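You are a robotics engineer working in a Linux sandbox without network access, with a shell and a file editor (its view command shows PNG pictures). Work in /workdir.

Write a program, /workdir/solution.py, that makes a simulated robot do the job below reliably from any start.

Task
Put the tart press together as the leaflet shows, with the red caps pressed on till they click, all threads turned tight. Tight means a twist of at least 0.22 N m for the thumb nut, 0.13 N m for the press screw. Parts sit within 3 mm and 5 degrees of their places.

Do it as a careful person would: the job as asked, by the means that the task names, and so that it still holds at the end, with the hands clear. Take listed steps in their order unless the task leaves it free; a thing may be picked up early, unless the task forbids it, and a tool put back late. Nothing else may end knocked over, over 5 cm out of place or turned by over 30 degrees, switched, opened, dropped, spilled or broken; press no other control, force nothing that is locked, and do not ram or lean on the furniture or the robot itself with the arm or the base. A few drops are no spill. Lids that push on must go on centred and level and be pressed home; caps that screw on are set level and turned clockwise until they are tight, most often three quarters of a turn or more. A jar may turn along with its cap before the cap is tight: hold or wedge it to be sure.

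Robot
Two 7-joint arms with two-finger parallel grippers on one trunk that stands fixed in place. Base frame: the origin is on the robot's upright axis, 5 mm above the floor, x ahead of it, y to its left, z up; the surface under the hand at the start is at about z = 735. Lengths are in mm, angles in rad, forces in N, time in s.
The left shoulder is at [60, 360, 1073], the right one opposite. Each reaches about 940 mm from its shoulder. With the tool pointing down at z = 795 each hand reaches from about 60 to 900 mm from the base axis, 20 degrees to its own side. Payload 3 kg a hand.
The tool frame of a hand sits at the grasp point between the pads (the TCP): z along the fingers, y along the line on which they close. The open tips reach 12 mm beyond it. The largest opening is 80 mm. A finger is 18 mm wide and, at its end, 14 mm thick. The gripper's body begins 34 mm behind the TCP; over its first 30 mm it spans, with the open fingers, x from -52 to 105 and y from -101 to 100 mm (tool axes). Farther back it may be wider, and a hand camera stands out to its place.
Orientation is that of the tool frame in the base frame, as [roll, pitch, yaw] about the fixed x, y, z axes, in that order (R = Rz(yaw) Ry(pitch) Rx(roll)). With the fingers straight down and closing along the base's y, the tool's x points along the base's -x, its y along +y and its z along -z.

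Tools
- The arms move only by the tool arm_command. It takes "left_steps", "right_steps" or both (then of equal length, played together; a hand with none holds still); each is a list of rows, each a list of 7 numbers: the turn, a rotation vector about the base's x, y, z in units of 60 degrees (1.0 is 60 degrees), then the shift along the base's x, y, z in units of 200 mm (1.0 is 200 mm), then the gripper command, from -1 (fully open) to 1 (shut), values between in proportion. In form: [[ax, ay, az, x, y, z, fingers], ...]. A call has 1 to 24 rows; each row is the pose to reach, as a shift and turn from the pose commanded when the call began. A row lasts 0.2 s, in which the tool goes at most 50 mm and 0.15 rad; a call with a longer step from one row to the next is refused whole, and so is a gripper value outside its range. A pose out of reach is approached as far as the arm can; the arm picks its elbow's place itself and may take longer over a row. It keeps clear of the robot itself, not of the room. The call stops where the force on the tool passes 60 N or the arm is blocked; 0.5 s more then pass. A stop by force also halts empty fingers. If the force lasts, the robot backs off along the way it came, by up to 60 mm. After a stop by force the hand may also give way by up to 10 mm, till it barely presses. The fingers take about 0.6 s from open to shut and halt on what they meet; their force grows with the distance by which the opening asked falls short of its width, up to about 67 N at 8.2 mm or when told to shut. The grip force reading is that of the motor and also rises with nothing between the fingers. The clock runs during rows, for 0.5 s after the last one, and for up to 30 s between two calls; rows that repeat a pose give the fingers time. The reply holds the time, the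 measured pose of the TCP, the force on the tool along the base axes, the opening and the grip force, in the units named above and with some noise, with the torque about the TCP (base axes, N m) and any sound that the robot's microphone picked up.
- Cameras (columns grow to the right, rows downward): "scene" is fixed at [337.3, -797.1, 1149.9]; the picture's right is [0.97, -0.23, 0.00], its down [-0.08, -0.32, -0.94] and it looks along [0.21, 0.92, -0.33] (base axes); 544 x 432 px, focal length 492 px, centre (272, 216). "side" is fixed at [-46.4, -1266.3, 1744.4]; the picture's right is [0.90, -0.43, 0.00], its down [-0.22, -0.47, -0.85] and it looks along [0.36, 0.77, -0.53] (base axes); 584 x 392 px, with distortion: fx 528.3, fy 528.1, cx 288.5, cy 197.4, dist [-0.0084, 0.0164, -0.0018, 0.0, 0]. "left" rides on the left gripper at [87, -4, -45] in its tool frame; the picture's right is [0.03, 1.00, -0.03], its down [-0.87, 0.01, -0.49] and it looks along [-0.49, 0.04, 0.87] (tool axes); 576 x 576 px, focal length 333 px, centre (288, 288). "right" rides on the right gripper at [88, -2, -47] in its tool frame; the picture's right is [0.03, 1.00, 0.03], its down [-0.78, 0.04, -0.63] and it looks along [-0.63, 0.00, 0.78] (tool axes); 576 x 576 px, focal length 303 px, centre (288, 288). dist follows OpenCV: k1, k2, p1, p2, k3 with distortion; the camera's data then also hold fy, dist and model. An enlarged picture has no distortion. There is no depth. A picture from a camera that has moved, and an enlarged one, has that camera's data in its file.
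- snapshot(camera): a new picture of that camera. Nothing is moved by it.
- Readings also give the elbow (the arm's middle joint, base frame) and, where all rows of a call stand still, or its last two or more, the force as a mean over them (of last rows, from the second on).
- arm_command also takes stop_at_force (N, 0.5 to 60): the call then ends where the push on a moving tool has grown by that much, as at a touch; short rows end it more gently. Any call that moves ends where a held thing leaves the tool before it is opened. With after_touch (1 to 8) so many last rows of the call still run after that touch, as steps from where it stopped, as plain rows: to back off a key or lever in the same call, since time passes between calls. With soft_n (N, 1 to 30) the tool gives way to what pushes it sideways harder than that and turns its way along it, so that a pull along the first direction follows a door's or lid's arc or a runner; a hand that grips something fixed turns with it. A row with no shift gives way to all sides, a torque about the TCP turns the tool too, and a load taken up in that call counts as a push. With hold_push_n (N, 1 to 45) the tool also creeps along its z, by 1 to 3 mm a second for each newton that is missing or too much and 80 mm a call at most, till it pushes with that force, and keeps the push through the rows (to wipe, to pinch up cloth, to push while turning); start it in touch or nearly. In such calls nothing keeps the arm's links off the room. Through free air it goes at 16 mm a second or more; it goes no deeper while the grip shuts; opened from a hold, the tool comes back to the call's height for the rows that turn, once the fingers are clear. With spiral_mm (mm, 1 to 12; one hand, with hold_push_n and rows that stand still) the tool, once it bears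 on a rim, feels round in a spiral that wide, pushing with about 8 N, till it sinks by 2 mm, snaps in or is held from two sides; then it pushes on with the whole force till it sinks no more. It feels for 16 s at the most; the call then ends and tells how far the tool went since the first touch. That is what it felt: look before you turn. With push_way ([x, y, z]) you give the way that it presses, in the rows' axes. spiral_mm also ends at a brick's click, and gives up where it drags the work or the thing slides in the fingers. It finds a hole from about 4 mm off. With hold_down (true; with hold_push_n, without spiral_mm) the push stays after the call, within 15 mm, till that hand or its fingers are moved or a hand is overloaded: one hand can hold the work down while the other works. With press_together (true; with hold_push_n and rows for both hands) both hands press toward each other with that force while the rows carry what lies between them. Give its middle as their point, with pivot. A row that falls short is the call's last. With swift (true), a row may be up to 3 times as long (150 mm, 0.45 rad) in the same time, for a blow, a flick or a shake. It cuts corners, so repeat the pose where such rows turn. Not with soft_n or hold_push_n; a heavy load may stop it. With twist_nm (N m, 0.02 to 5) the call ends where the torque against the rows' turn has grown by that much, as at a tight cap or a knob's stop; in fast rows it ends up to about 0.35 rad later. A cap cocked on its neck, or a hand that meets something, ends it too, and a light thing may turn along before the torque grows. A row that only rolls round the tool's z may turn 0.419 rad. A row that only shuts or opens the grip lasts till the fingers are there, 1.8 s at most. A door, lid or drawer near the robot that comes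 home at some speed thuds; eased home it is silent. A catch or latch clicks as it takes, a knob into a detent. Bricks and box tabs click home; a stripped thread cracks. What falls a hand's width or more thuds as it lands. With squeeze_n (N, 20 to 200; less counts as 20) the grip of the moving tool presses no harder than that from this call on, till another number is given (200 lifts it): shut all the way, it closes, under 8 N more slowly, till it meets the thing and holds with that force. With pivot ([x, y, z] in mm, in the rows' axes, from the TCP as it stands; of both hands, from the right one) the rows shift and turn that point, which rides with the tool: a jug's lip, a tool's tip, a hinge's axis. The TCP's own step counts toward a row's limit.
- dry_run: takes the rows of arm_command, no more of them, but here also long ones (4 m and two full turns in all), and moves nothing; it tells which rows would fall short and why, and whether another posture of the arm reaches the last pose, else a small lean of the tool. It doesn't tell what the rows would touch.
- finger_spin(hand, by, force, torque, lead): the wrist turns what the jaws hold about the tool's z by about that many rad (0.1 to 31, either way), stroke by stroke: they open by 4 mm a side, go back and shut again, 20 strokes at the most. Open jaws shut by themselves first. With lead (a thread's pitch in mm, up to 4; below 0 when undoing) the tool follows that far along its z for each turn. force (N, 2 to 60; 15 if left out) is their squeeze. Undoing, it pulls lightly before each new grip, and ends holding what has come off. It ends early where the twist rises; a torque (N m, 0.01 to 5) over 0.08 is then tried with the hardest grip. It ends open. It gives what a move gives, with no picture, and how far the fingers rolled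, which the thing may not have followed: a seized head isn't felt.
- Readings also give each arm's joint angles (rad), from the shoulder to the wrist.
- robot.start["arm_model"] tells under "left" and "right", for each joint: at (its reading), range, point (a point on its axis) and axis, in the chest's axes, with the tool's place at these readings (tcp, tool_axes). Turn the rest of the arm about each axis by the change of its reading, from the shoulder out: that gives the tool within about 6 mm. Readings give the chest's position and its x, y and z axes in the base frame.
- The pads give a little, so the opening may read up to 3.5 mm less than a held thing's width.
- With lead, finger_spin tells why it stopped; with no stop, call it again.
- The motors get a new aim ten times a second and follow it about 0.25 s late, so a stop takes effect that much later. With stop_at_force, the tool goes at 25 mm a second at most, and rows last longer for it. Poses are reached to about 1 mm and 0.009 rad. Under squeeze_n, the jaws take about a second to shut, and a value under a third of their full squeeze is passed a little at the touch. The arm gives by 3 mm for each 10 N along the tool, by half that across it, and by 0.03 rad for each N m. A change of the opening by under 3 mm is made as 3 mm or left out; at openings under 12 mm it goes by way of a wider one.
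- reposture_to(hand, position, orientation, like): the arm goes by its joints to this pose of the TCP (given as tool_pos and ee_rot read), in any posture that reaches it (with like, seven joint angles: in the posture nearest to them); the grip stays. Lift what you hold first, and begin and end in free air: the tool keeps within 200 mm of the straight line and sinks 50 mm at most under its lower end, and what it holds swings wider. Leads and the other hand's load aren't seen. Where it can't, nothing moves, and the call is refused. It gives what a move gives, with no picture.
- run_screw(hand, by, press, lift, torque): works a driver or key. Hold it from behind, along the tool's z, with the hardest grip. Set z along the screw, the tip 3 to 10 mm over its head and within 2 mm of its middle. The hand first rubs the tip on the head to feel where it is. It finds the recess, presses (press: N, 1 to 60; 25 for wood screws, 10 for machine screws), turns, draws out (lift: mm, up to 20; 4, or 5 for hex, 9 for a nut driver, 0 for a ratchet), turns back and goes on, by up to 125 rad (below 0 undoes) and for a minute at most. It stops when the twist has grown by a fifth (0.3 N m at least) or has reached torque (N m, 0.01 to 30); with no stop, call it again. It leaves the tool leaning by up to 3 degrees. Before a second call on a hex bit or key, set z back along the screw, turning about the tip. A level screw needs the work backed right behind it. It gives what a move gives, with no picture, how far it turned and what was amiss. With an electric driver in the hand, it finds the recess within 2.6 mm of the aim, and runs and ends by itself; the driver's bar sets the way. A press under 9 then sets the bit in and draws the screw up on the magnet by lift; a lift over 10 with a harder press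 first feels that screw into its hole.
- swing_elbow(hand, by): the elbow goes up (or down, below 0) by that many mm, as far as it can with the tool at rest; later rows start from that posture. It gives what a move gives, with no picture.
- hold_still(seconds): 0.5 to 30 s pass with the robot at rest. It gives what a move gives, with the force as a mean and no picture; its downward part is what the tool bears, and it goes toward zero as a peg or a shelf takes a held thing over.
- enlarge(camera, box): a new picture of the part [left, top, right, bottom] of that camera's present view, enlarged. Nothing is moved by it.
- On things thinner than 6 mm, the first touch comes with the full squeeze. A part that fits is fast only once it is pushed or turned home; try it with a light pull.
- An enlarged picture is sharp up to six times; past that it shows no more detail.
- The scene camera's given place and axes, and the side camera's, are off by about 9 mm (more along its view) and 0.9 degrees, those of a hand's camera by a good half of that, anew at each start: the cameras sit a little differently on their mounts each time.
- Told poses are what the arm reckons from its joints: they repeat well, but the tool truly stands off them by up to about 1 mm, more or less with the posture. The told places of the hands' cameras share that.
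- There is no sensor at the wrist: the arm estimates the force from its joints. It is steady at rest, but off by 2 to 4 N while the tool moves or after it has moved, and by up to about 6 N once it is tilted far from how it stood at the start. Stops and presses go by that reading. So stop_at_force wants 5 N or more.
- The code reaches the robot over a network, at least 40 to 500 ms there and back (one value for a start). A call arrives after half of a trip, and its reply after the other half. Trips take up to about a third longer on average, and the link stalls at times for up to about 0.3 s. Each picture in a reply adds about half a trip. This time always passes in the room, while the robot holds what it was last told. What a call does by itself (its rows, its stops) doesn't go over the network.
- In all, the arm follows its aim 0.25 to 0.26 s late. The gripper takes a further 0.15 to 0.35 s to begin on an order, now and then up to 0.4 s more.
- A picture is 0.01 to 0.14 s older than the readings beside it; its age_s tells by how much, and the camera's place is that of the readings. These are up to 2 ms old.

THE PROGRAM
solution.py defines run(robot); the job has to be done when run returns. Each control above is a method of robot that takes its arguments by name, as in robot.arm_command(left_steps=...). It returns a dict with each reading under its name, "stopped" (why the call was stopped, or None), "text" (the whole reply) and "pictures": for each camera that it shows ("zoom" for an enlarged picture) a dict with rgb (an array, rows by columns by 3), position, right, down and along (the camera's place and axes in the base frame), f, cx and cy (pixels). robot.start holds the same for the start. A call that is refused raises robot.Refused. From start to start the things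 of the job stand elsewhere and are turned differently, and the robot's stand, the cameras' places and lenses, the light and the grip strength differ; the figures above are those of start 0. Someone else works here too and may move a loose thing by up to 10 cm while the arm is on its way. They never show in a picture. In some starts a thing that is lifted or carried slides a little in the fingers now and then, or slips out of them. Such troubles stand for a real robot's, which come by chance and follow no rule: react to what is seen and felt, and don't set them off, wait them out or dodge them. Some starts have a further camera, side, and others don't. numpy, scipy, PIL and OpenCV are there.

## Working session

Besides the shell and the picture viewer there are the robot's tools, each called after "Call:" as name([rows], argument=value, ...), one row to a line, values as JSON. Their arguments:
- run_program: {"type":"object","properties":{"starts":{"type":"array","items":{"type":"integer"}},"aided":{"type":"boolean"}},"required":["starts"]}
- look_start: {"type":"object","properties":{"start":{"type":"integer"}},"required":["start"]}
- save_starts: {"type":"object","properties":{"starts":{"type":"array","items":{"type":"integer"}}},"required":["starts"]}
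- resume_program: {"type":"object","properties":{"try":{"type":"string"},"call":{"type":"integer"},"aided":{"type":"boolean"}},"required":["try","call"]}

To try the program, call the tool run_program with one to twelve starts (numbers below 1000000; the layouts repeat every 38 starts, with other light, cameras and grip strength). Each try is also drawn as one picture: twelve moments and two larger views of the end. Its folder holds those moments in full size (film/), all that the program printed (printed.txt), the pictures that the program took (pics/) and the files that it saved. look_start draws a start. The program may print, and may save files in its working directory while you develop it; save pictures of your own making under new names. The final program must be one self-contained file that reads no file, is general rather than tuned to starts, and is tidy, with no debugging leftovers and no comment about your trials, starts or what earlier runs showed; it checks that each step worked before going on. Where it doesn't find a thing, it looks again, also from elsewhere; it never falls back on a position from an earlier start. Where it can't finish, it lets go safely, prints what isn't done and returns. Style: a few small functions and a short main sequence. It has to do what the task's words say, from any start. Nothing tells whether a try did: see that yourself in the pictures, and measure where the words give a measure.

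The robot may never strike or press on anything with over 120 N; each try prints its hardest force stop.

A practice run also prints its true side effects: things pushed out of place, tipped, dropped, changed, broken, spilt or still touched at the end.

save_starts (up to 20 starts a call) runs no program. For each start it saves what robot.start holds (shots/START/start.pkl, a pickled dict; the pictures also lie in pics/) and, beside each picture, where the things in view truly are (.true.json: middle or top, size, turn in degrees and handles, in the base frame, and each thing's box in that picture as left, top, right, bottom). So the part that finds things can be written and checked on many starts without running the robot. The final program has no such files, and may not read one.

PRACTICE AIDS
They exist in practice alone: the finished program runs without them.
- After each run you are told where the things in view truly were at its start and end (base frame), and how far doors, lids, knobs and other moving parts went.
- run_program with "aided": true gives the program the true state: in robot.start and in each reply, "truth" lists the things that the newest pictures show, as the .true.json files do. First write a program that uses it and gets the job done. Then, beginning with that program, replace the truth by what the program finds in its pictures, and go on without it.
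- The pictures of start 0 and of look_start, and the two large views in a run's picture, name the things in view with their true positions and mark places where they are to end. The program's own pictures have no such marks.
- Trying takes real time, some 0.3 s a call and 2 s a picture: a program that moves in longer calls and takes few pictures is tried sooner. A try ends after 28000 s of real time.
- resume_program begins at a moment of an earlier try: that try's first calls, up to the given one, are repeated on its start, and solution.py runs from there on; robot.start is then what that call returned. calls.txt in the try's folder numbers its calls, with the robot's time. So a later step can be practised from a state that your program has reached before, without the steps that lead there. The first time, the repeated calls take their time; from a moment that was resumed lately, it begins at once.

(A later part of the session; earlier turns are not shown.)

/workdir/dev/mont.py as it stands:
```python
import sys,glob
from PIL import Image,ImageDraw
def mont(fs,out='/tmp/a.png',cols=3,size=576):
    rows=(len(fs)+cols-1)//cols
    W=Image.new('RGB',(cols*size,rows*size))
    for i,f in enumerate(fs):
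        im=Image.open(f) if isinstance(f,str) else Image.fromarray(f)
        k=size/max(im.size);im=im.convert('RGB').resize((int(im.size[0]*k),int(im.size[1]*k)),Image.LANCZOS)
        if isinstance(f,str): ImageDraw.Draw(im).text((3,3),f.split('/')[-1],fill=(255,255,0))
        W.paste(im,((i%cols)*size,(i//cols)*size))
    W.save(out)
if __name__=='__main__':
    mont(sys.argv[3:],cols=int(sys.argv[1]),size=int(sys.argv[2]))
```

View /tmp/a.png

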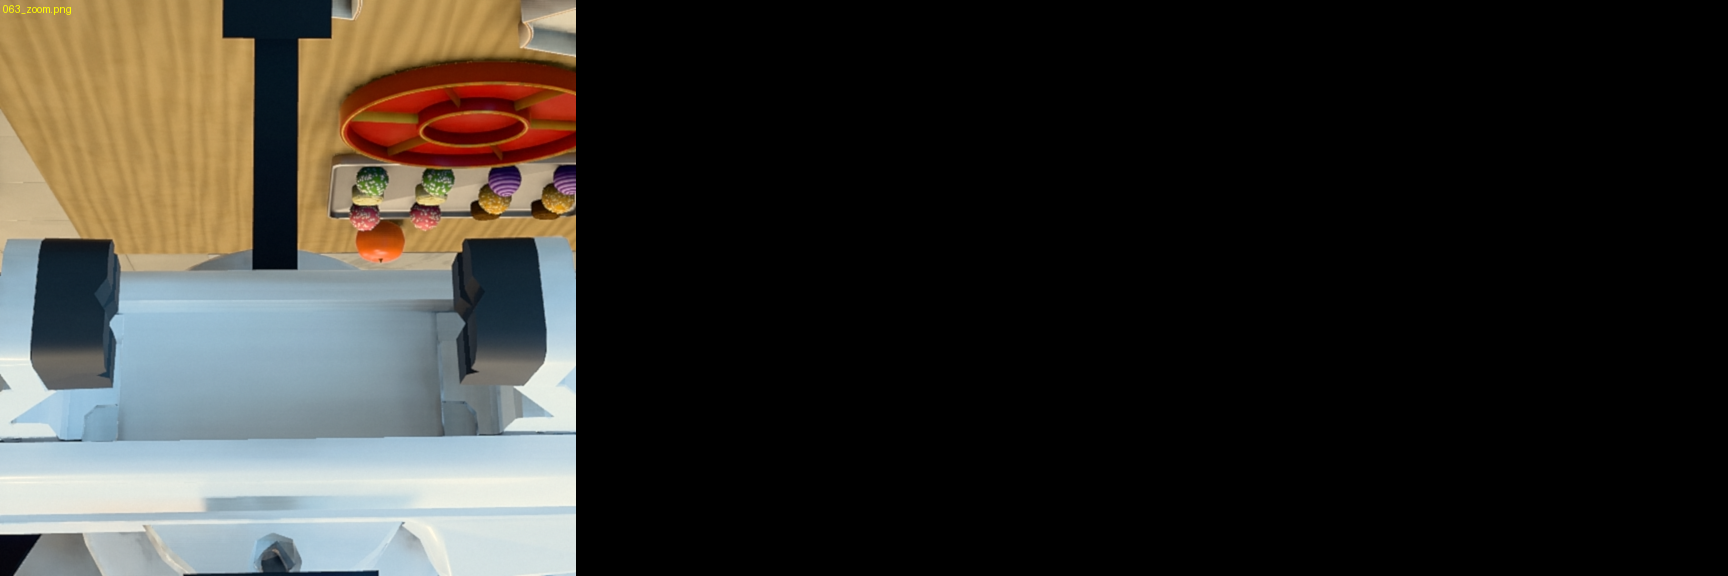

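```bash
cd /workdir; cat > dev/lib0.py <<'E'
import numpy as np, pickle, time, os, cv2
from scipy.spatial.transform import Rotation as Rot
np.set_printoptions(precision=2,suppress=True,linewidth=200)
DOWN=np.diag([-1.,1,-1])
def Rz(a): return Rot.from_rotvec([0,0,a]).as_matrix()
def Ry(a): return Rot.from_rotvec([0,a,0]).as_matrix()
def Rx(a): return Rot.from_rotvec([a,0,0]).as_matrix()
def att(yaw=0,lean=0): return Rz(yaw)@Ry(lean)@DOWN
LOG=[]
def proj(c,P):
    P=np.array(P)-c['position'];d=P@c['along']
    return np.stack([c['cx']+c['f']*(P@c['right'])/d,c['cy']+c['f']*(P@c['down'])/d],-1),d
class Arm:
    def __init__(s,robot,side):
        s.robot=robot;s.side=side;s.read(robot.start if side+'_tool_pos' in robot.start else robot.hold_still(seconds=.5));s.g=1-s.w/40 if s.gf<3 else 1
        s.cp,s.cR=s.p.copy(),s.R.copy()
    def read(s,r):
        s.r=r
        s.p=np.array(r[s.side+'_tool_pos']);s.R=Rot.from_euler('xyz',r[s.side+'_ee_rot']).as_matrix()
        s.F=np.array(r[s.side+'_contact_force']);s.w=r[s.side+'_gripper_width'];s.q=np.array(r[s.side+'_joint angles'])
        s.T=np.array(r[s.side+'_wrist_torque']);s.gf=r[s.side+'_grip_force']
        return r
    def go(s,p=None,R=None,w=None,step=45,rows_min=1,hold=0,**kw):
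        p=s.cp if p is None else np.array(p,float);R=s.cR if R is None else R
        if w is not None: s.g=float(np.clip(1-w/40,-1,1))
        while True:
            d=p-s.cp;a=Rot.from_matrix(R@s.cR.T).as_rotvec()
            n=int(max(np.ceil(np.linalg.norm(d)/step),np.ceil(np.linalg.norm(a)/.14),rows_min))
            rows=[[*(a*k/n/(np.pi/3)),*(d*k/n/200),s.g] for k in range(1,n+1)]
            rows+=rows[-1:]*hold
            rows=[[float(x) for x in r] for r in rows]
            r=s.read(s.robot.arm_command(**{s.side+'_steps':rows[:24]},**kw))
            k=min(1,24/n);s.cp=s.cp+d*k;s.cR=Rot.from_rotvec(a*k).as_matrix()@s.cR
            if n<=24 or r['stopped']: break
        s.err=(s.p-p).round(2),Rot.from_matrix(s.R@R.T).as_rotvec().round(4)*1000
        if r['stopped'] or np.linalg.norm(s.err[0])>2: print('  !',s.side,r['stopped'],s.err)
        if r['stopped'] or 'hold_push_n' in kw: s.cp,s.cR=s.p.copy(),s.R.copy()
        return r
    def snap(s,tag=''):
        s.c=c=s.robot.snapshot(camera=s.side)['pictures'][s.side]
        LOG.append(dict(c,tag=tag,p=s.p,R=s.R,w=s.w,side=s.side,q=s.q));return c
    def zoom(s,P,half,tag=''):
        u,d=proj(s.c,P);h=min(max(half*s.c['f']/d,48),288);u=np.clip(u,h,576-h)
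        c=s.robot.enlarge(camera=s.side,box=[float(np.clip(x,0,576)) for x in (u[0]-h,u[1]-h,u[0]+h,u[1]+h)])['pictures']['zoom']
        LOG.append(dict(c,tag=tag,p=s.p,R=s.R,w=s.w,side=s.side,q=s.q));return c
def dump(): pickle.dump(LOG,open('log.pkl','wb'))
E
cat > dev/e1.py <<'E'
def run(robot):
  try:
    L,R=Arm(robot,'left'),Arm(robot,'right')
    L.go([300,450,1100])
    B=np.array([588,28,750.])
    def look(A,P,yaw,lean,h,back,tag,half=None):
        Rm=att(yaw,lean); cam=np.array(P)+Rz(yaw)@[-back,0,h]
        A.go(cam-Rm@[88,0,-46],Rm,hold=4);A.snap(tag)
        if half: A.zoom(P,half,'z'+tag)
    R.go([560,-50,1050],att(0))
    for yaw,lean,h,back in ((0,.5,300,20),(0,0,240,110),(1.5,0,260,100),(2.6,0,260,100),(0,-.3,230,230),(-1.3,0,260,100)):
        look(R,B,yaw,lean,h,back,'base')
        for dy,z,half in ((-100,110,40),(100,110,40),(-42,0,45),(42,0,45)): R.zoom(B+[0,dy,z],half,'zbase')
    R.go([500,-200,1000],att(0),hold=3);R.snap('f80');R.zoom(R.p+R.R@[0,45,0],22,'f80');R.zoom(R.p+R.R@[0,-45,0],22,'f80')
    R.go(w=20,hold=6);R.snap('f20');R.zoom(R.p,30,'f20');R.go(w=80,hold=6)
    for n,P in (('tin',[374,-148,743]),('bush',[441,-84,744]),('screw',[528,-230,750]),('sleeve',[620,-232,756]),('die',[780,-194,744]),('cap',[748,-146,743]),('nut',[809,-46,742]),('bridge',[741,17,742]),('bar',[668,79,740]),('plunger',[523,28,762]),('pad',[456,153,743])):
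        half=dict(bar=130,bridge=130,screw=55).get(n,38)
        look(R,P,0,0,260,0,n,half)
        if n in('bar','bridge'):
            for dy in (-95,0,95): R.zoom(np.array(P)+[-dy*(.19 if n=='bar' else .07),dy,0],30,'z'+n)
            look(R,P,0,0,230,150,n,40)
        else:
            look(R,P,1 if P[0]<550 else 0,-.5,200,260,n,half)
            if P[0]<650: look(R,P,1 if P[0]<550 else 0,-.5,90,200,n,half)
            R.go(np.array([*R.cp[:2],960]))
  finally: dump()
E
cat dev/lib0.py dev/e1.py > solution.py
```

```text
(no output)
```

Call:
run_program(starts=[0], aided=true)

```text
start 0: the program ran to its end; ended at 191 s after 145 calls; force stops 0; side effects: none; picture: runs/006_start0/film.png
truly, at the start (base frame, mm): press die middle [605.0, 419.0, 744.0], turned -105.0 degrees; fluted tart tin middle [374.0, -148.0, 743.0], turned -85.0 degrees; press plunger middle [523.0, 28.0, 762.0], turned -65.0 degrees; stop sleeve middle [620.0, -232.0, 756.0], turned -159.0 degrees; guide bush middle [441.0, -84.0, 744.0], turned 46.0 degrees; press die middle [780.0, -194.0, 744.0], turned -137.0 degrees; fluted tart tin middle [481.0, 70.0, 743.0], turned -95.0 degrees; press plunger middle [466.0, 390.0, 762.0], turned -29.0 degrees; stop sleeve middle [751.0, 198.0, 756.0], turned -109.0 degrees; guide bush middle [568.0, -328.0, 744.0], turned -138.0 degrees; ram bar middle [668.0, 79.0, 740.0], turned -79.0 degrees; thrust pad middle [456.0, 153.0, 743.0], turned 27.0 degrees; press bridge middle [741.0, 17.0, 742.0], turned -86.0 degrees; plunger cap middle [729.0, -179.0, 743.0], turned -91.0 degrees; thumb nut middle [809.0, -46.0, 742.0], turned 1.0 degrees; plunger cap middle [748.0, -146.0, 743.0], turned -89.0 degrees
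truly, at the end (base frame, mm): press die middle [605.0, 419.0, 744.0], turned -105.0 degrees; fluted tart tin middle [374.0, -148.0, 743.0], turned -85.0 degrees; press plunger middle [523.0, 28.0, 762.0], turned -65.0 degrees; stop sleeve middle [620.0, -232.0, 756.0], turned -159.0 degrees; guide bush middle [441.0, -84.0, 744.0], turned 46.0 degrees; press die middle [780.0, -194.0, 744.0], turned -137.0 degrees; fluted tart tin middle [481.0, 70.0, 743.0], turned -95.0 degrees; press plunger middle [466.0, 390.0, 762.0], turned -29.0 degrees; stop sleeve middle [751.0, 198.0, 756.0], turned -109.0 degrees; guide bush middle [568.0, -328.0, 744.0], turned -138.0 degrees; ram bar middle [668.0, 79.0, 740.0], turned -79.0 degrees; thrust pad middle [456.0, 153.0, 743.0], turned 27.0 degrees; press bridge middle [741.0, 17.0, 742.0], turned -86.0 degrees; plunger cap middle [729.0, -179.0, 743.0], turned -91.0 degrees; thumb nut middle [809.0, -46.0, 742.0], turned 1.0 degrees; plunger cap middle [748.0, -146.0, 743.0], turned -89.0 degrees
, -341.5]))
  ! right None (array([60.92, 47.45,  4.88]), array([ -90.5,  160.4, -341.5]))
  ! right None (array([60.52, 47.25,  4.4 ]), array([ -90.5,  160.4, -341.5]))
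  ! right None (array([60.7, 47.8,  4.2]), array([ -87.2,  161.2, -341.5]))
  ! right None (array([60.74, 47.34,  3.88]), array([ -87.1,  156.8, -339.4]))
  ! right None (array([61.12, 47.55,  4.78]), array([ -87.1,  156.8, -339.4]))
  ! right None (array([60.92, 47.45,  4.6 ]), array([ -88.5,  158.2, -339.4]))
  ! right None (array([60.7, 47.9,  4.6]), array([ -86.9,  156.2, -343.9]))
  ! right None (array([60.62, 46.9 ,  4.38]), array([  88.4,  157.4, -335.9]))
  ! right None (array([60.72, 47.3 ,  4.28]), array([  88.4,  157.4, -335.9]))
  ! right None (array([60.32, 47.8 ,  5.1 ]), array([  85.7,  157.9, -337.2]))
  ! right None (array([-42.9,  36.2,   4.7]), array([ -61.6,   12.9, -347.4]))
  ! right None (array([-42.98,  36.5 ,   4.78]), array([ 109.6,   11.4, -328. ]))
  ! right None (array([-42.78,  36.2 ,   4.6 ]), array([ 109.6,   11.3, -330. ]))
  ! right None (array([-42.8,  36.3,   5.1]), array([ -59. ,   10.2, -342.5]))
  ! right None (array([-42.58,  36.1 ,   5.28]), array([ 113.2,   14.5, -332.8]))
  ! right None (array([-43.38,  36.3 ,   4.7 ]), array([ 114.3,   15.3, -332.4]))
  ! right None (array([-99.6,  17.7,   5.8]), array([ -44. ,  -79. , -348.6]))
  ! right None (array([-99.68,  17.4 ,   6.28]), array([ 125.6,  -77.3, -329.9]))
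  ! right None (array([-99.88,  17.7 ,   5.9 ]), array([ 125.3,  -75.1, -328.5]))
  ! right None (array([-99.6,  18. ,   6.1]), array([ -46.8,  -82.6, -349.7]))
  ! right None (array([-99.7,  18. ,   6. ]), array([ -46.8,  -82.6, -349.7]))
  ! right None (array([-100.4,   17.6,    5.9]), array([ -46.8,  -82.6, -349.7]))
  ! right None (array([-99.5,  17.4,   6. ]), array([ -46.8,  -82.6, -349.7]))
  ! right None (array([-99.5,  18. ,   5.8]), array([ -46.8,  -82.6, -349.7]))
  ! right None (array([-99.66,  17.94,   5.68]), array([ 136.1,   61.9, -324.9]))
  ! right None (array([-99.68,  18.05,   5.68]), array([ 136.2,   61.7, -326.9]))
  ! right None (array([-100.28,   17.75,    5.2 ]), array([ 134.8,   63.2, -327. ]))
  ! right None (array([-100.1,   18. ,    5.8]), array([ -44. ,  -79. , -347.6]))
  ! right None (array([-99.66,  17.84,   5.78]), array([ 136.4,   70.3, -326.7]))
  ! right None (array([-99.48,  17.55,   5.98]), array([ 135.7,   59.8, -327.8]))
  ! right None (array([-99.78,  17.65,   6.  ]), array([ 133.5,   62.1, -326. ]))
```

```bash
cd /workdir; d=$(ls -d runs/* | tail -1); head -48 $d/printed.txt;  cd dev; python3 - <<E
import pickle
from mont import mont
L=pickle.load(open('../$d/log.pkl','rb'))
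print([(i,l['tag']) for i,l in enumerate(L) if l['tag'][0]=='z' and l['tag']!='zbase'])
mont([l['rgb'] for l in L if l['tag'][0]=='z' and l['tag']!='zbase'],cols=6,size=330)
E
```

```text
  ! right None (array([61.04, 47.44,  4.48]), array([ -88.6,  158.1, -338.4]))
  ! right None (array([60.92, 47.35,  4.58]), array([ -88.9,  160.8, -336.6]))
  ! right None (array([60.82, 47.75,  4.2 ]), array([ -90. ,  159.6, -339.4]))
  ! right None (array([60.9, 47.7,  4. ]), array([ -90.2,  156.5, -339.7]))
  ! right None (array([61.44, 47.44,  4.18]), array([ -90.5,  160.4, -341.5]))
  ! right None (array([60.92, 47.45,  4.88]), array([ -90.5,  160.4, -341.5]))
  ! right None (array([60.52, 47.25,  4.4 ]), array([ -90.5,  160.4, -341.5]))
  ! right None (array([60.7, 47.8,  4.2]), array([ -87.2,  161.2, -341.5]))
  ! right None (array([60.74, 47.34,  3.88]), array([ -87.1,  156.8, -339.4]))
  ! right None (array([61.12, 47.55,  4.78]), array([ -87.1,  156.8, -339.4]))
  ! right None (array([60.92, 47.45,  4.6 ]), array([ -88.5,  158.2, -339.4]))
  ! right None (array([60.7, 47.9,  4.6]), array([ -86.9,  156.2, -343.9]))
  ! right None (array([60.62, 46.9 ,  4.38]), array([  88.4,  157.4, -335.9]))
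  ! right None (array([60.72, 47.3 ,  4.28]), array([  88.4,  157.4, -335.9]))
  ! right None (array([60.32, 47.8 ,  5.1 ]), array([  85.7,  157.9, -337.2]))
  ! right None (array([-42.9,  36.2,   4.7]), array([ -61.6,   12.9, -347.4]))
  ! right None (array([-42.98,  36.5 ,   4.78]), array([ 109.6,   11.4, -328. ]))
  ! right None (array([-42.78,  36.2 ,   4.6 ]), array([ 109.6,   11.3, -330. ]))
  ! right None (array([-42.8,  36.3,   5.1]), array([ -59. ,   10.2, -342.5]))
  ! right None (array([-42.58,  36.1 ,   5.28]), array([ 113.2,   14.5, -332.8]))
  ! right None (array([-43.38,  36.3 ,   4.7 ]), array([ 114.3,   15.3, -332.4]))
  ! right None (array([-99.6,  17.7,   5.8]), array([ -44. ,  -79. , -348.6]))
  ! right None (array([-99.68,  17.4 ,   6.28]), array([ 125.6,  -77.3, -329.9]))
  ! right None (array([-99.88,  17.7 ,   5.9 ]), array([ 125.3,  -75.1, -328.5]))
  ! right None (array([-99.6,  18. ,   6.1]), array([ -46.8,  -82.6, -349.7]))
  ! right None (array([-99.7,  18. ,   6. ]), array([ -46.8,  -82.6, -349.7]))
  ! right None (array([-100.4,   17.6,    5.9]), array([ -46.8,  -82.6, -349.7]))
  ! right None (array([-99.5,  17.4,   6. ]), array([ -46.8,  -82.6, -349.7]))
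  ! right None (array([-99.5,  18. ,   5.8]), array([ -46.8,  -82.6, -349.7]))
  ! right None (array([-99.66,  17.94,   5.68]), array([ 136.1,   61.9, -324.9]))
  ! right None (array([-99.68,  18.05,   5.68]), array([ 136.2,   61.7, -326.9]))
  ! right None (array([-100.28,   17.75,    5.2 ]), array([ 134.8,   63.2, -327. ]))
  ! right None (array([-100.1,   18. ,    5.8]), array([ -44. ,  -79. , -347.6]))
  ! right None (array([-99.66,  17.84,   5.78]), array([ 136.4,   70.3, -326.7]))
  ! right None (array([-99.48,  17.55,   5.98]), array([ 135.7,   59.8, -327.8]))
  ! right None (array([-99.78,  17.65,   6.  ]), array([ 133.5,   62.1, -326. ]))
[(36, 'ztin'), (38, 'ztin'), (40, 'ztin'), (42, 'zbush'), (44, 'zbush'), (46, 'zbush'), (48, 'zscrew'), (50, 'zscrew'), (52, 'zscrew'), (54, 'zsleeve'), (56, 'zsleeve'), (58, 'zsleeve'), (60, 'zdie'), (62, 'zdie'), (64, 'zcap'), (66, 'zcap'), (68, 'znut'), (70, 'znut'), (72, 'zbridge'), (73, 'zbridge'), (74, 'zbridge'), (75, 'zbridge'), (77, 'zbridge'), (79, 'zbar'), (80, 'zbar'), (81, 'zbar'), (82, 'zbar'), (84, 'zbar'), (86, 'zplunger'), (88, 'zplunger'), (90, 'zplunger'), (92, 'zpad'), (94, 'zpad'), (96, 'zpad')]
```

View /tmp/a.png

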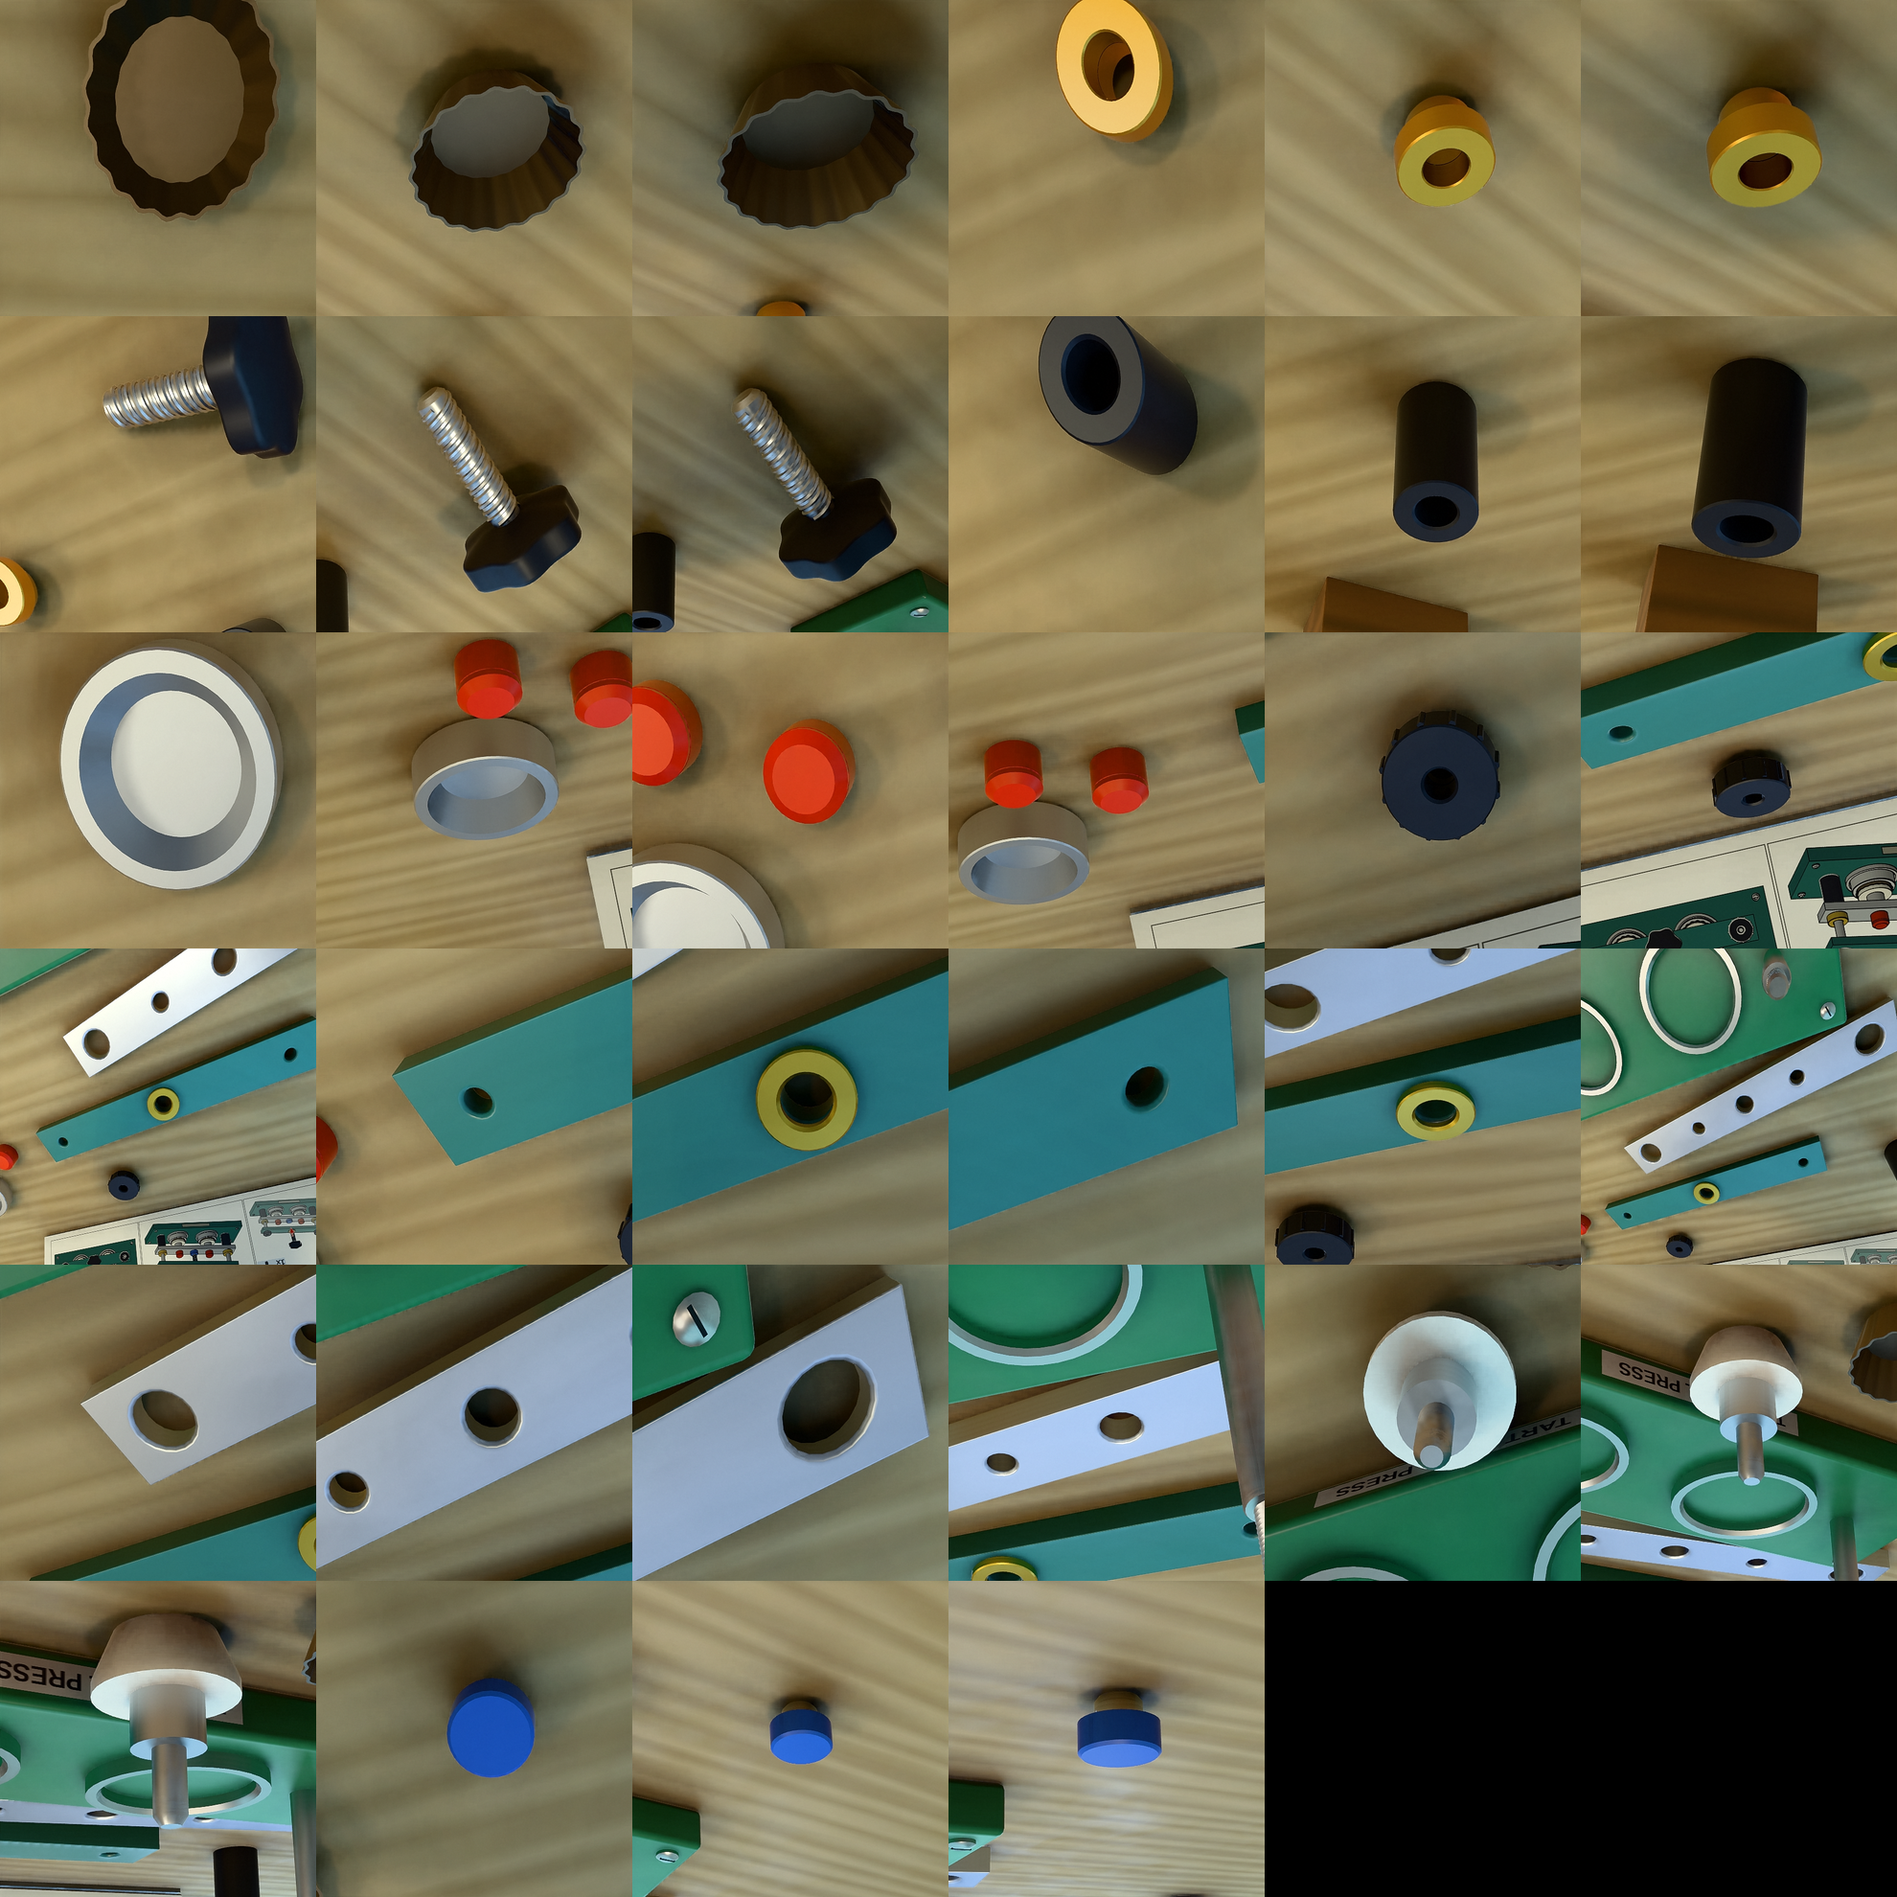

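```bash
cd /workdir
cd dev; cat > ba.py <<'E'
# feature-based mount calibration, to get started
import pickle,numpy as np,cv2,sys
from scipy.optimize import least_squares
from scipy.spatial.transform import Rotation as Rot
np.set_printoptions(precision=2,suppress=True,linewidth=200)
L=pickle.load(open('../runs/006_start0/log.pkl','rb'))
V=[l for l in L if l['tag'][0]!='z' and l['f']<400]
sift=cv2.SIFT_create(1500,contrastThreshold=.02)
for v in V:
    v['A']=np.stack([v['right'],v['down'],v['along']],1)
    m=np.zeros((576,576),'u1');m[:345]=1;m[:520,190:410]=1
    k,d=sift.detectAndCompute(cv2.cvtColor(v['rgb'],cv2.COLOR_RGB2GRAY),m)
    v['k']=np.array([[(p.pt[0]+.25-v['cx'])/v['f'],(p.pt[1]+.25-v['cy'])/v['f'],1] for p in k]);v['d']=d
M=[]
bf=cv2.BFMatcher()
for i in range(len(V)):
  for j in range(i):
    if np.linalg.norm(V[i]['position']-V[j]['position'])<40: continue
    for a,b in bf.knnMatch(V[i]['d'],V[j]['d'],k=2):
        if a.distance<.7*b.distance: M.append((i,j,V[i]['k'][a.queryIdx],V[j]['k'][a.trainIdx]))
I,J,K1,K2=[np.array(x) for x in zip(*M)]
A=np.array([v['A'] for v in V]);P=np.array([v['position'] for v in V])
def res(x):
    A2=A@Rot.from_rotvec(x[3:]/1000).as_matrix();P2=P+A@x[:3]
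    a=np.einsum('nij,nj->ni',A2[I],K1);b=np.einsum('nij,nj->ni',A2[J],K2);t=P2[J]-P2[I]
    a/=np.linalg.norm(a,axis=1)[:,None];b/=np.linalg.norm(b,axis=1)[:,None]
    return 300*(np.cross(a,b)*t).sum(1)/np.sqrt((np.cross(t,a)**2).sum(1)+(np.cross(t,b)**2).sum(1))
x=np.zeros(6)
for fs in (3,1,.3):
    x=least_squares(res,x,loss='cauchy',f_scale=fs).x;print(len(I),x,np.median(abs(res(x))))
print([ (v['R'].T@(v['position']-v['p'])) for v in V[:8]])
np.save('mount0.npy',x)
E
python3 ba.py; python3 - <<E
import pickle
from mont import mont
L=pickle.load(open('../runs/006_start0/log.pkl','rb'))
mont([L[i]['rgb'] for i in (0,21,23,31,32,34)],cols=3,size=576)
E
```

```text
31786 [-4.12  3.79  2.35  2.92  1.55 -6.01] 0.6873647479076366
31786 [-4.44  4.44  2.38  3.53  1.68 -6.06] 0.6796858342858428
31786 [-4.49  4.56  2.34  3.8   1.68 -6.09] 0.6802791664561594
[array([ 88.16,  -0.89, -47.17]), array([ 88.19,  -0.87, -47.03]), array([ 87.8 ,  -0.71, -47.35]), array([ 88.1 ,  -0.98, -47.2 ]), array([ 87.9 ,  -0.92, -47.19]), array([ 87.81,  -1.  , -47.27]), array([ 88.2 ,  -0.83, -47.1 ]), array([ 88.11,  -0.93, -47.27])]
```

View /tmp/a.png

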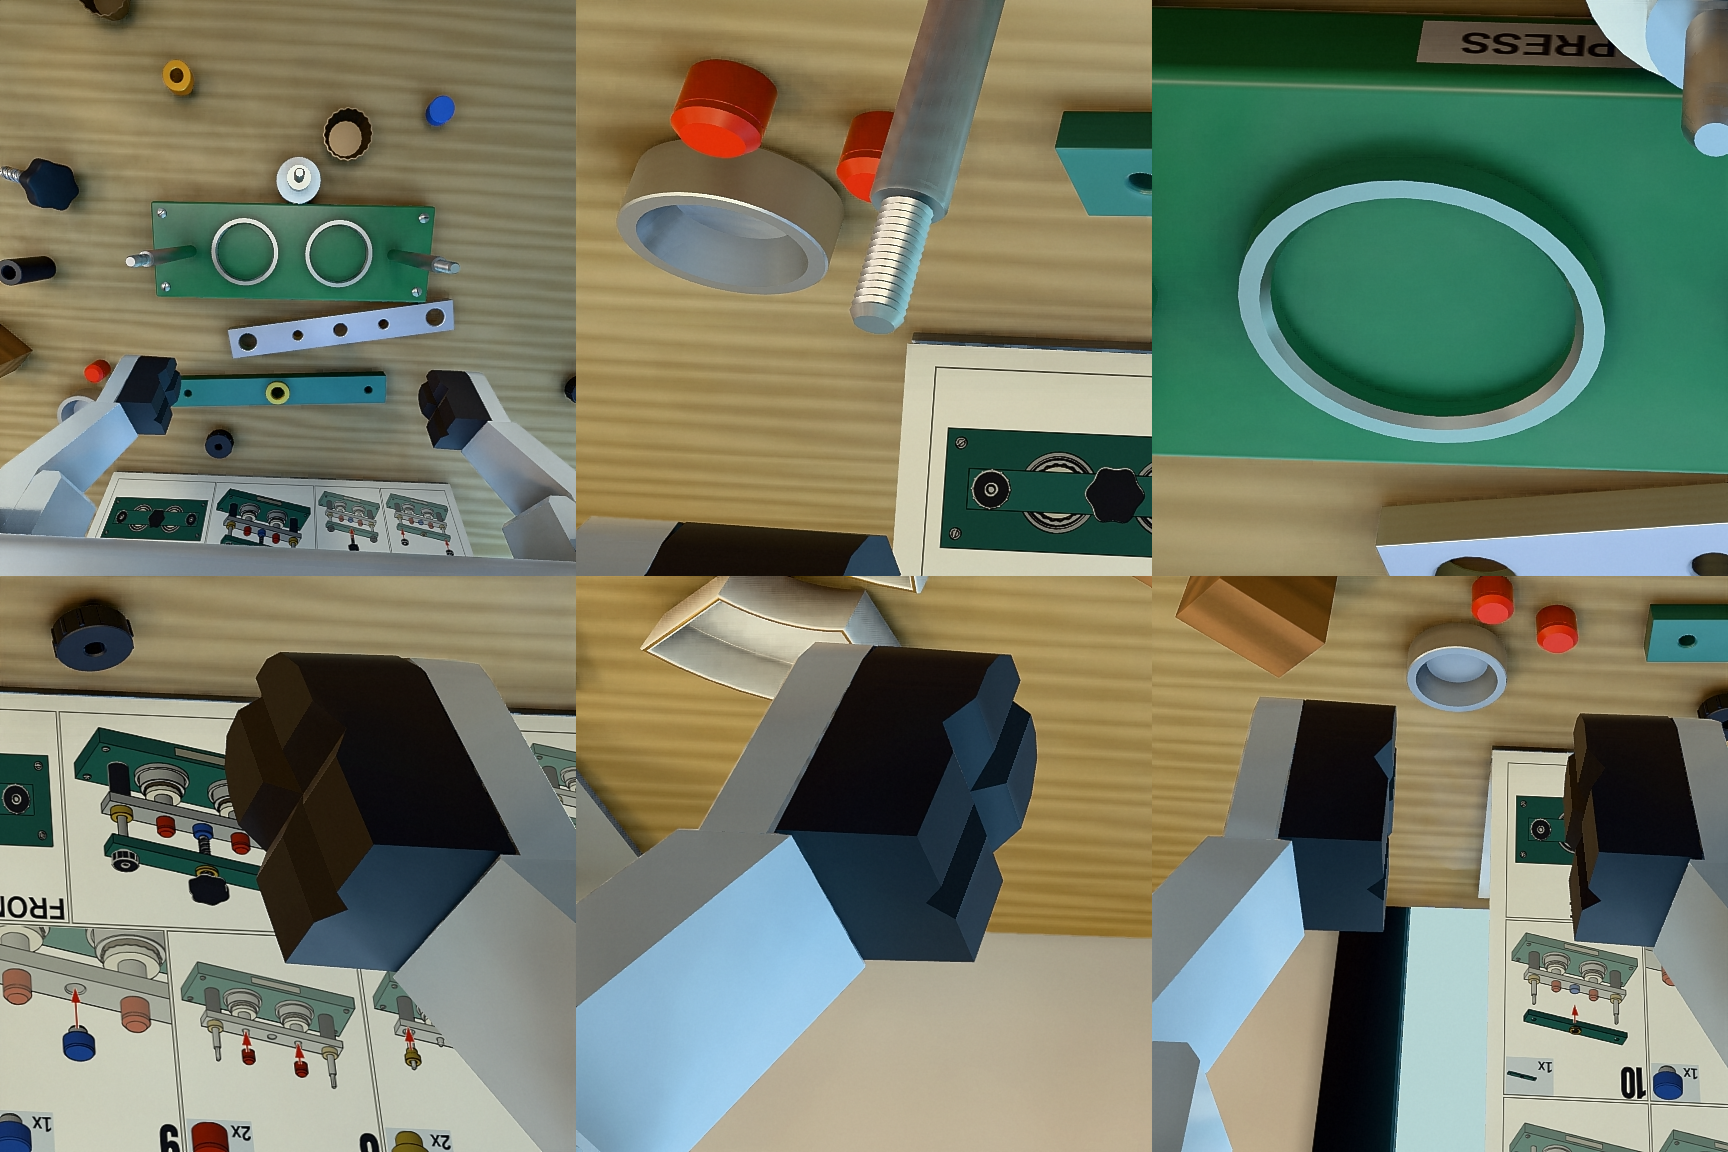

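```bash
cd /workdir/dev; cat > dims.py <<'E'
import pickle,numpy as np,cv2,sys
from scipy.optimize import least_squares
from scipy.spatial.transform import Rotation as Rot
from mont import mont
np.set_printoptions(precision=2,suppress=True,linewidth=200)
def frame(p=(0,0,0),r=(0,0,0)):
    T=np.eye(4);T[:3,3]=p;T[:3,:3]=Rot.from_rotvec(r).as_matrix();return T
inv=np.linalg.inv
def ap(T,P): return P@T[:3,:3].T+T[:3,3]
class Shape:
    # lathes: (x, closed profile [(r,z)..]); boxes: (lo,hi); holes: lathes cut out
    def __init__(s,lathes=(),boxes=(),holes=()):
        s.lathes=[(x,np.array(p,float)) for x,p in lathes];s.holes=[(x,np.array(p,float)) for x,p in holes];s.boxes=[np.array(b,float) for b in boxes]
    def inside(s,P,m=.15):
        def inl(x,p,m):
            r=np.hypot(P[...,0]-x,P[...,1]);z=P[...,2];c=np.zeros(r.shape,bool)
            for (r0,z0),(r1,z1) in zip(p[:-1],p[1:]):
                if z0!=z1: c^=((z0>z)!=(z1>z))&(r<r0+(z-z0)*(r1-r0)/(z1-z0)-m*np.sign(z1-z0))
            return c
        o=np.zeros(P.shape[:-1],bool)
        for x,p in s.lathes:o|=inl(x,p,m)
        for lo,hi in s.boxes:o|=((P>lo+.02)&(P<hi-.02)).all(-1)
        for x,p in s.holes:o&=~inl(x,p,-m)
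        return o
    def edges(s,eye):
        Ps,Ts=[],[]
        def line(a,b,n):
            t=((np.arange(n)+1)/(n+1))[:,None];Ps.append(a+t*(b-a));Ts.append(np.tile((b-a)/np.linalg.norm(b-a),(n,1)))
        a=np.arange(48)*2*np.pi/48;c,sn=np.cos(a),np.sin(a)
        for x,p in s.lathes+s.holes:
            for r,z in p: Ps.append(np.c_[x+r*c,r*sn,z+0*c]);Ts.append(np.c_[-sn,c,0*c])
        for x,p in s.lathes:
            e=eye-[x,0,0];d=np.hypot(e[0],e[1]);a0=np.arctan2(e[1],e[0])
            for (r0,z0),(r1,z1) in zip(p[:-1],p[1:]):
                if z1<=z0+1e-9: 
                    Ps.append(np.full((20,3),np.nan));Ts.append(np.zeros((20,3)));continue
                k=(r0+(e[2]-z0)*(r1-r0)/(z1-z0))/d
                for sg in(-1,1):
                    b=a0+sg*np.arccos(k) if abs(k)<1 and z1-z0>2 else np.nan
                    line(np.array([x+r0*np.cos(b),r0*np.sin(b),z0]),np.array([x+r1*np.cos(b),r1*np.sin(b),z1]),10)
        for b in s.boxes:
            for ax in range(3):
                for i in (0,1):
                    for j in (0,1):
                        p0=np.zeros(3);p0[(ax+1)%3]=b[i,(ax+1)%3];p0[(ax+2)%3]=b[j,(ax+2)%3];p1=p0.copy();p0[ax]=b[0,ax];p1[ax]=b[1,ax];line(p0,p1,(40,16,8)[ax])
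        return np.vstack(Ps),np.vstack(Ts)
    def visible(s,P,eye):
        d=eye-P;d/=np.linalg.norm(d,axis=1)[:,None]
        return ~s.inside(P[:,None]+d[:,None]*np.r_[.3,.7,np.arange(1.2,30,.8),np.arange(30,170,3)][:,None]).any(1)&np.isfinite(P[:,0])
def prep(v):
    v['T']=np.eye(4);A=np.stack([v['right'],v['down'],v['along']],1);v['T'][:3,:3]=Rot.from_matrix(A).as_matrix();v['T'][:3,3]=v['position']
    v['H']=np.eye(4);v['H'][:3,:3]=v['R'];v['H'][:3,3]=v['p']
    v['im']=cv2.GaussianBlur(np.log(v['rgb'].astype('f4')+25),(0,0),.8);return v
def pix(v,Q): return Q[...,:2]/Q[...,2:]*v['f']+[v['cx']-.5,v['cy']-.5]
def match(sh,T,v,reach):
    eye=inv(T)[:3,3];P,D=sh.edges(eye);idx=np.flatnonzero(sh.visible(P,eye));Q=ap(T,P[idx]);u=pix(v,Q)
    ok=((u>3)&(u<572)).all(1);idx,Q,u=idx[ok],Q[ok],u[ok]
    if not len(idx): return idx,u,u,u,np.zeros(0)
    t=pix(v,ap(T,P[idx]+.1*D[idx]))-u;n=t[:,::-1]*[1,-1]/np.linalg.norm(t,axis=1)[:,None]
    R=max(2,reach*v['f']/np.median(Q[:,2]));k=np.arange(-np.ceil(R)-1,np.ceil(R)+1.1,.5)
    S=(u[:,None]+n[:,None]*k[:,None]).astype('f4');I=cv2.remap(v['im'],S,None,cv2.INTER_CUBIC,borderMode=cv2.BORDER_REPLICATE)
    g=np.linalg.norm(I[:,2:]-I[:,:-2],axis=2);k=k[2:-2];a,b,c=g[:,:-2],g[:,1:-1],g[:,2:]
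    sc=np.where((b>=a)&(b>c)&(b>.03),np.sqrt(b)*np.exp(-(k/R)**2),0);j=sc.argmax(1);i=np.arange(len(j))
    off=k[j]+.25*(a-c)[i,j]/np.minimum((a-2*b+c)[i,j],-1e-6);ok=sc[i,j]>0
    return idx[ok],(u+n*off[:,None])[ok],n[ok],u,np.minimum(Q[ok,2]/v['f'],.25)
def fit(model,x,reaches,prior=None):
    x=np.array(x,float);x0=x.copy()
    for r in reaches:
        M=[match(*m,r) for m in model(x)]
        def res(x):
            o=[.02*(x-x0) if prior is None else prior*(x-x0)]
            for (sh,T,v),(idx,u,n,_,w) in zip(model(x),M):
                if len(idx): o.append(np.nan_to_num(((pix(v,ap(T,sh.edges(inv(T)[:3,3])[0][idx]))-u)*n).sum(1)*w))
            return np.concatenate(o)
        e=res(x);J=np.stack([(res(x+d*1e-3)-e)/1e-3 for d in np.eye(len(x))],1);J[abs(J)>50]=0;dx=np.zeros(len(x))
        for it in range(15):
            w=1/np.sqrt(1+((e+J@dx)/(r/4))**2);w[:len(x)]=1;dx=np.linalg.lstsq(J*w[:,None],-e*w,rcond=None)[0]
        x=x+dx
    print('  res',np.median(abs(res(x))).round(3),len(e));return x
def draw(ms):
    o=[]
    for sh,T,v in ms:
        im=v['rgb'].copy()
        for u in match(sh,T,v,1)[3]: cv2.circle(im,tuple((u*16).round().astype(int)),20,(255,0,255),-1,cv2.LINE_AA,4)
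        o.append(im)
    return o
def ray(v,u,M):
    T=v['T']@M;return T[:3,3],T[:3,:3]@[(u[0]+.5-v['cx'])/v['f'],(u[1]+.5-v['cy'])/v['f'],1]
def tri(obs,M):
    A=np.zeros((3,3));b=np.zeros(3)
    for v,u in obs:
        o,d=ray(v,u,M);d/=np.linalg.norm(d);Q=np.eye(3)-np.outer(d,d);A+=Q;b+=Q@o
    return np.linalg.solve(A,b)
E
cat > d1.py <<'E'
from dims import *
L=[prep(v) for v in pickle.load(open('../runs/006_start0/log.pkl','rb'))]
m=np.load('mount0.npy');M=frame(m[:3],m[3:]/1000)
print(tri([(L[0],(130,261)),(L[21],(876-576,318))],M),tri([(L[0],(156,258)),(L[21],(909-576,205))],M),tri([(L[0],(244.5,251)),(L[23],(1421-1152,312))],M))
def onz(v,u,z):
    o,d=ray(v,u,M);return o+d*(z-o[2])/d[2]
for u in((151,201),(435,206),(427,302),(156,296),(192,252),(393,256)):print(onz(L[0],u,750))
for u in((244.5,251),(339,253),(210.5,251),(215,251)):print(onz(L[0],u,756))
E
python3 d1.py
```

```text
[594.35 -73.54 866.05] [593.33 -69.76 846.84] [591.82 -20.42 758.08]
[ 549.15 -112.02  750.  ]
[540.72 159.26 750.  ]
[634.37 163.81 750.  ]
[ 642.07 -109.78  750.  ]
[595.89 -73.01 750.  ]
[590.03 124.61 750.  ]
[591.97 -20.43 756.  ]
[589.39  70.52 756.  ]
[593.59 -53.22 756.  ]
[593.37 -48.88 756.  ]
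```

```bash
cd /workdir/dev; cat > d2.py <<'E'
from dims import *
L=[prep(v) for v in pickle.load(open('../runs/006_start0/log.pkl','rb'))]
m=np.load('mount0.npy')
def base(d):
    l,w,xr,ro,ri,h,ri2,h2,xp,rp,hs,rt,hc,rtt,ht=d
    ring=[(ro,0),(ro,h),(ri,h),(ri2,h2),(ri2,0)];post=[(rp,0),(rp,hs),(rt,hs),(rt,hc),(rtt,ht)]
    return Shape([(xr,ring),(-xr,ring),(xp,post),(-xp,post)],[[(-l,-w,-15.5),(l,w,0)]])
d0=[136,46.5,45.5,32.5,28.5,6,27.3,4,99,5.8,97,3.8,114,2.6,116]
V=L[:30]
def model(x):
    sh=base(x[10:25]);M=frame(x[:3],x[3:6]/1000);B=frame(x[6:9],[0,0,x[9]/100])
    o=np.zeros((6,3)) if len(x)==25 else x[25:].reshape(6,3)
    return [(sh,inv(frame(o[i//5])@v['T']@M)@B,v) for i,v in enumerate(V)]
x=np.r_[m,591,25,750.5,160,d0]
x=fit(model,x,[3,2,1.5,1,.6,.6]);print(x)
x=np.r_[x,np.zeros(18)]
x=fit(model,x,[.8,.6,.4,.4],prior=np.r_[np.full(25,.02),np.full(18,1.)]);print(x[:10],x[10:25],x[10:25]/.972,x[25:].reshape(6,3),sep='\n')
np.save('base0.npy',x)
ms=model(x);mont(draw([ms[i] for i in (0,1,7,21,23,25)]))
E
time python3 d2.py 2>&1 | grep -v Warn
```

```text
  res 0.09 11361
[ -4.9    3.99   2.57   2.09   1.7   -5.14 591.3   24.2  753.01 159.91 134.46  46.18  44.71  31.67  28.02   6.75  27.78   1.84  97.78   5.42  94.64   3.69 112.21   2.79 113.88]
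  res 0.066 11268
[ -4.74   3.62   3.04   1.16   1.15  -4.83 591.25  24.2  753.15 159.86]
[134.09  46.07  44.63  31.61  27.98   6.63  27.68   2.04  97.63   5.46  94.43   3.7  111.91   2.78 113.5 ]
[137.95  47.4   45.91  32.52  28.78   6.82  28.48   2.1  100.45   5.62  97.15   3.81 115.14   2.86 116.76]
[[ 0.02 -0.06 -0.09]
 [ 0.02 -0.2   0.04]
 [ 0.03 -0.07  0.06]
 [-0.16 -0.03  0.14]
 [ 0.11  0.17 -0.17]
 [-0.03  0.19  0.02]]
real	0m18.278s
user	0m20.136s
sys	0m0.458s
```

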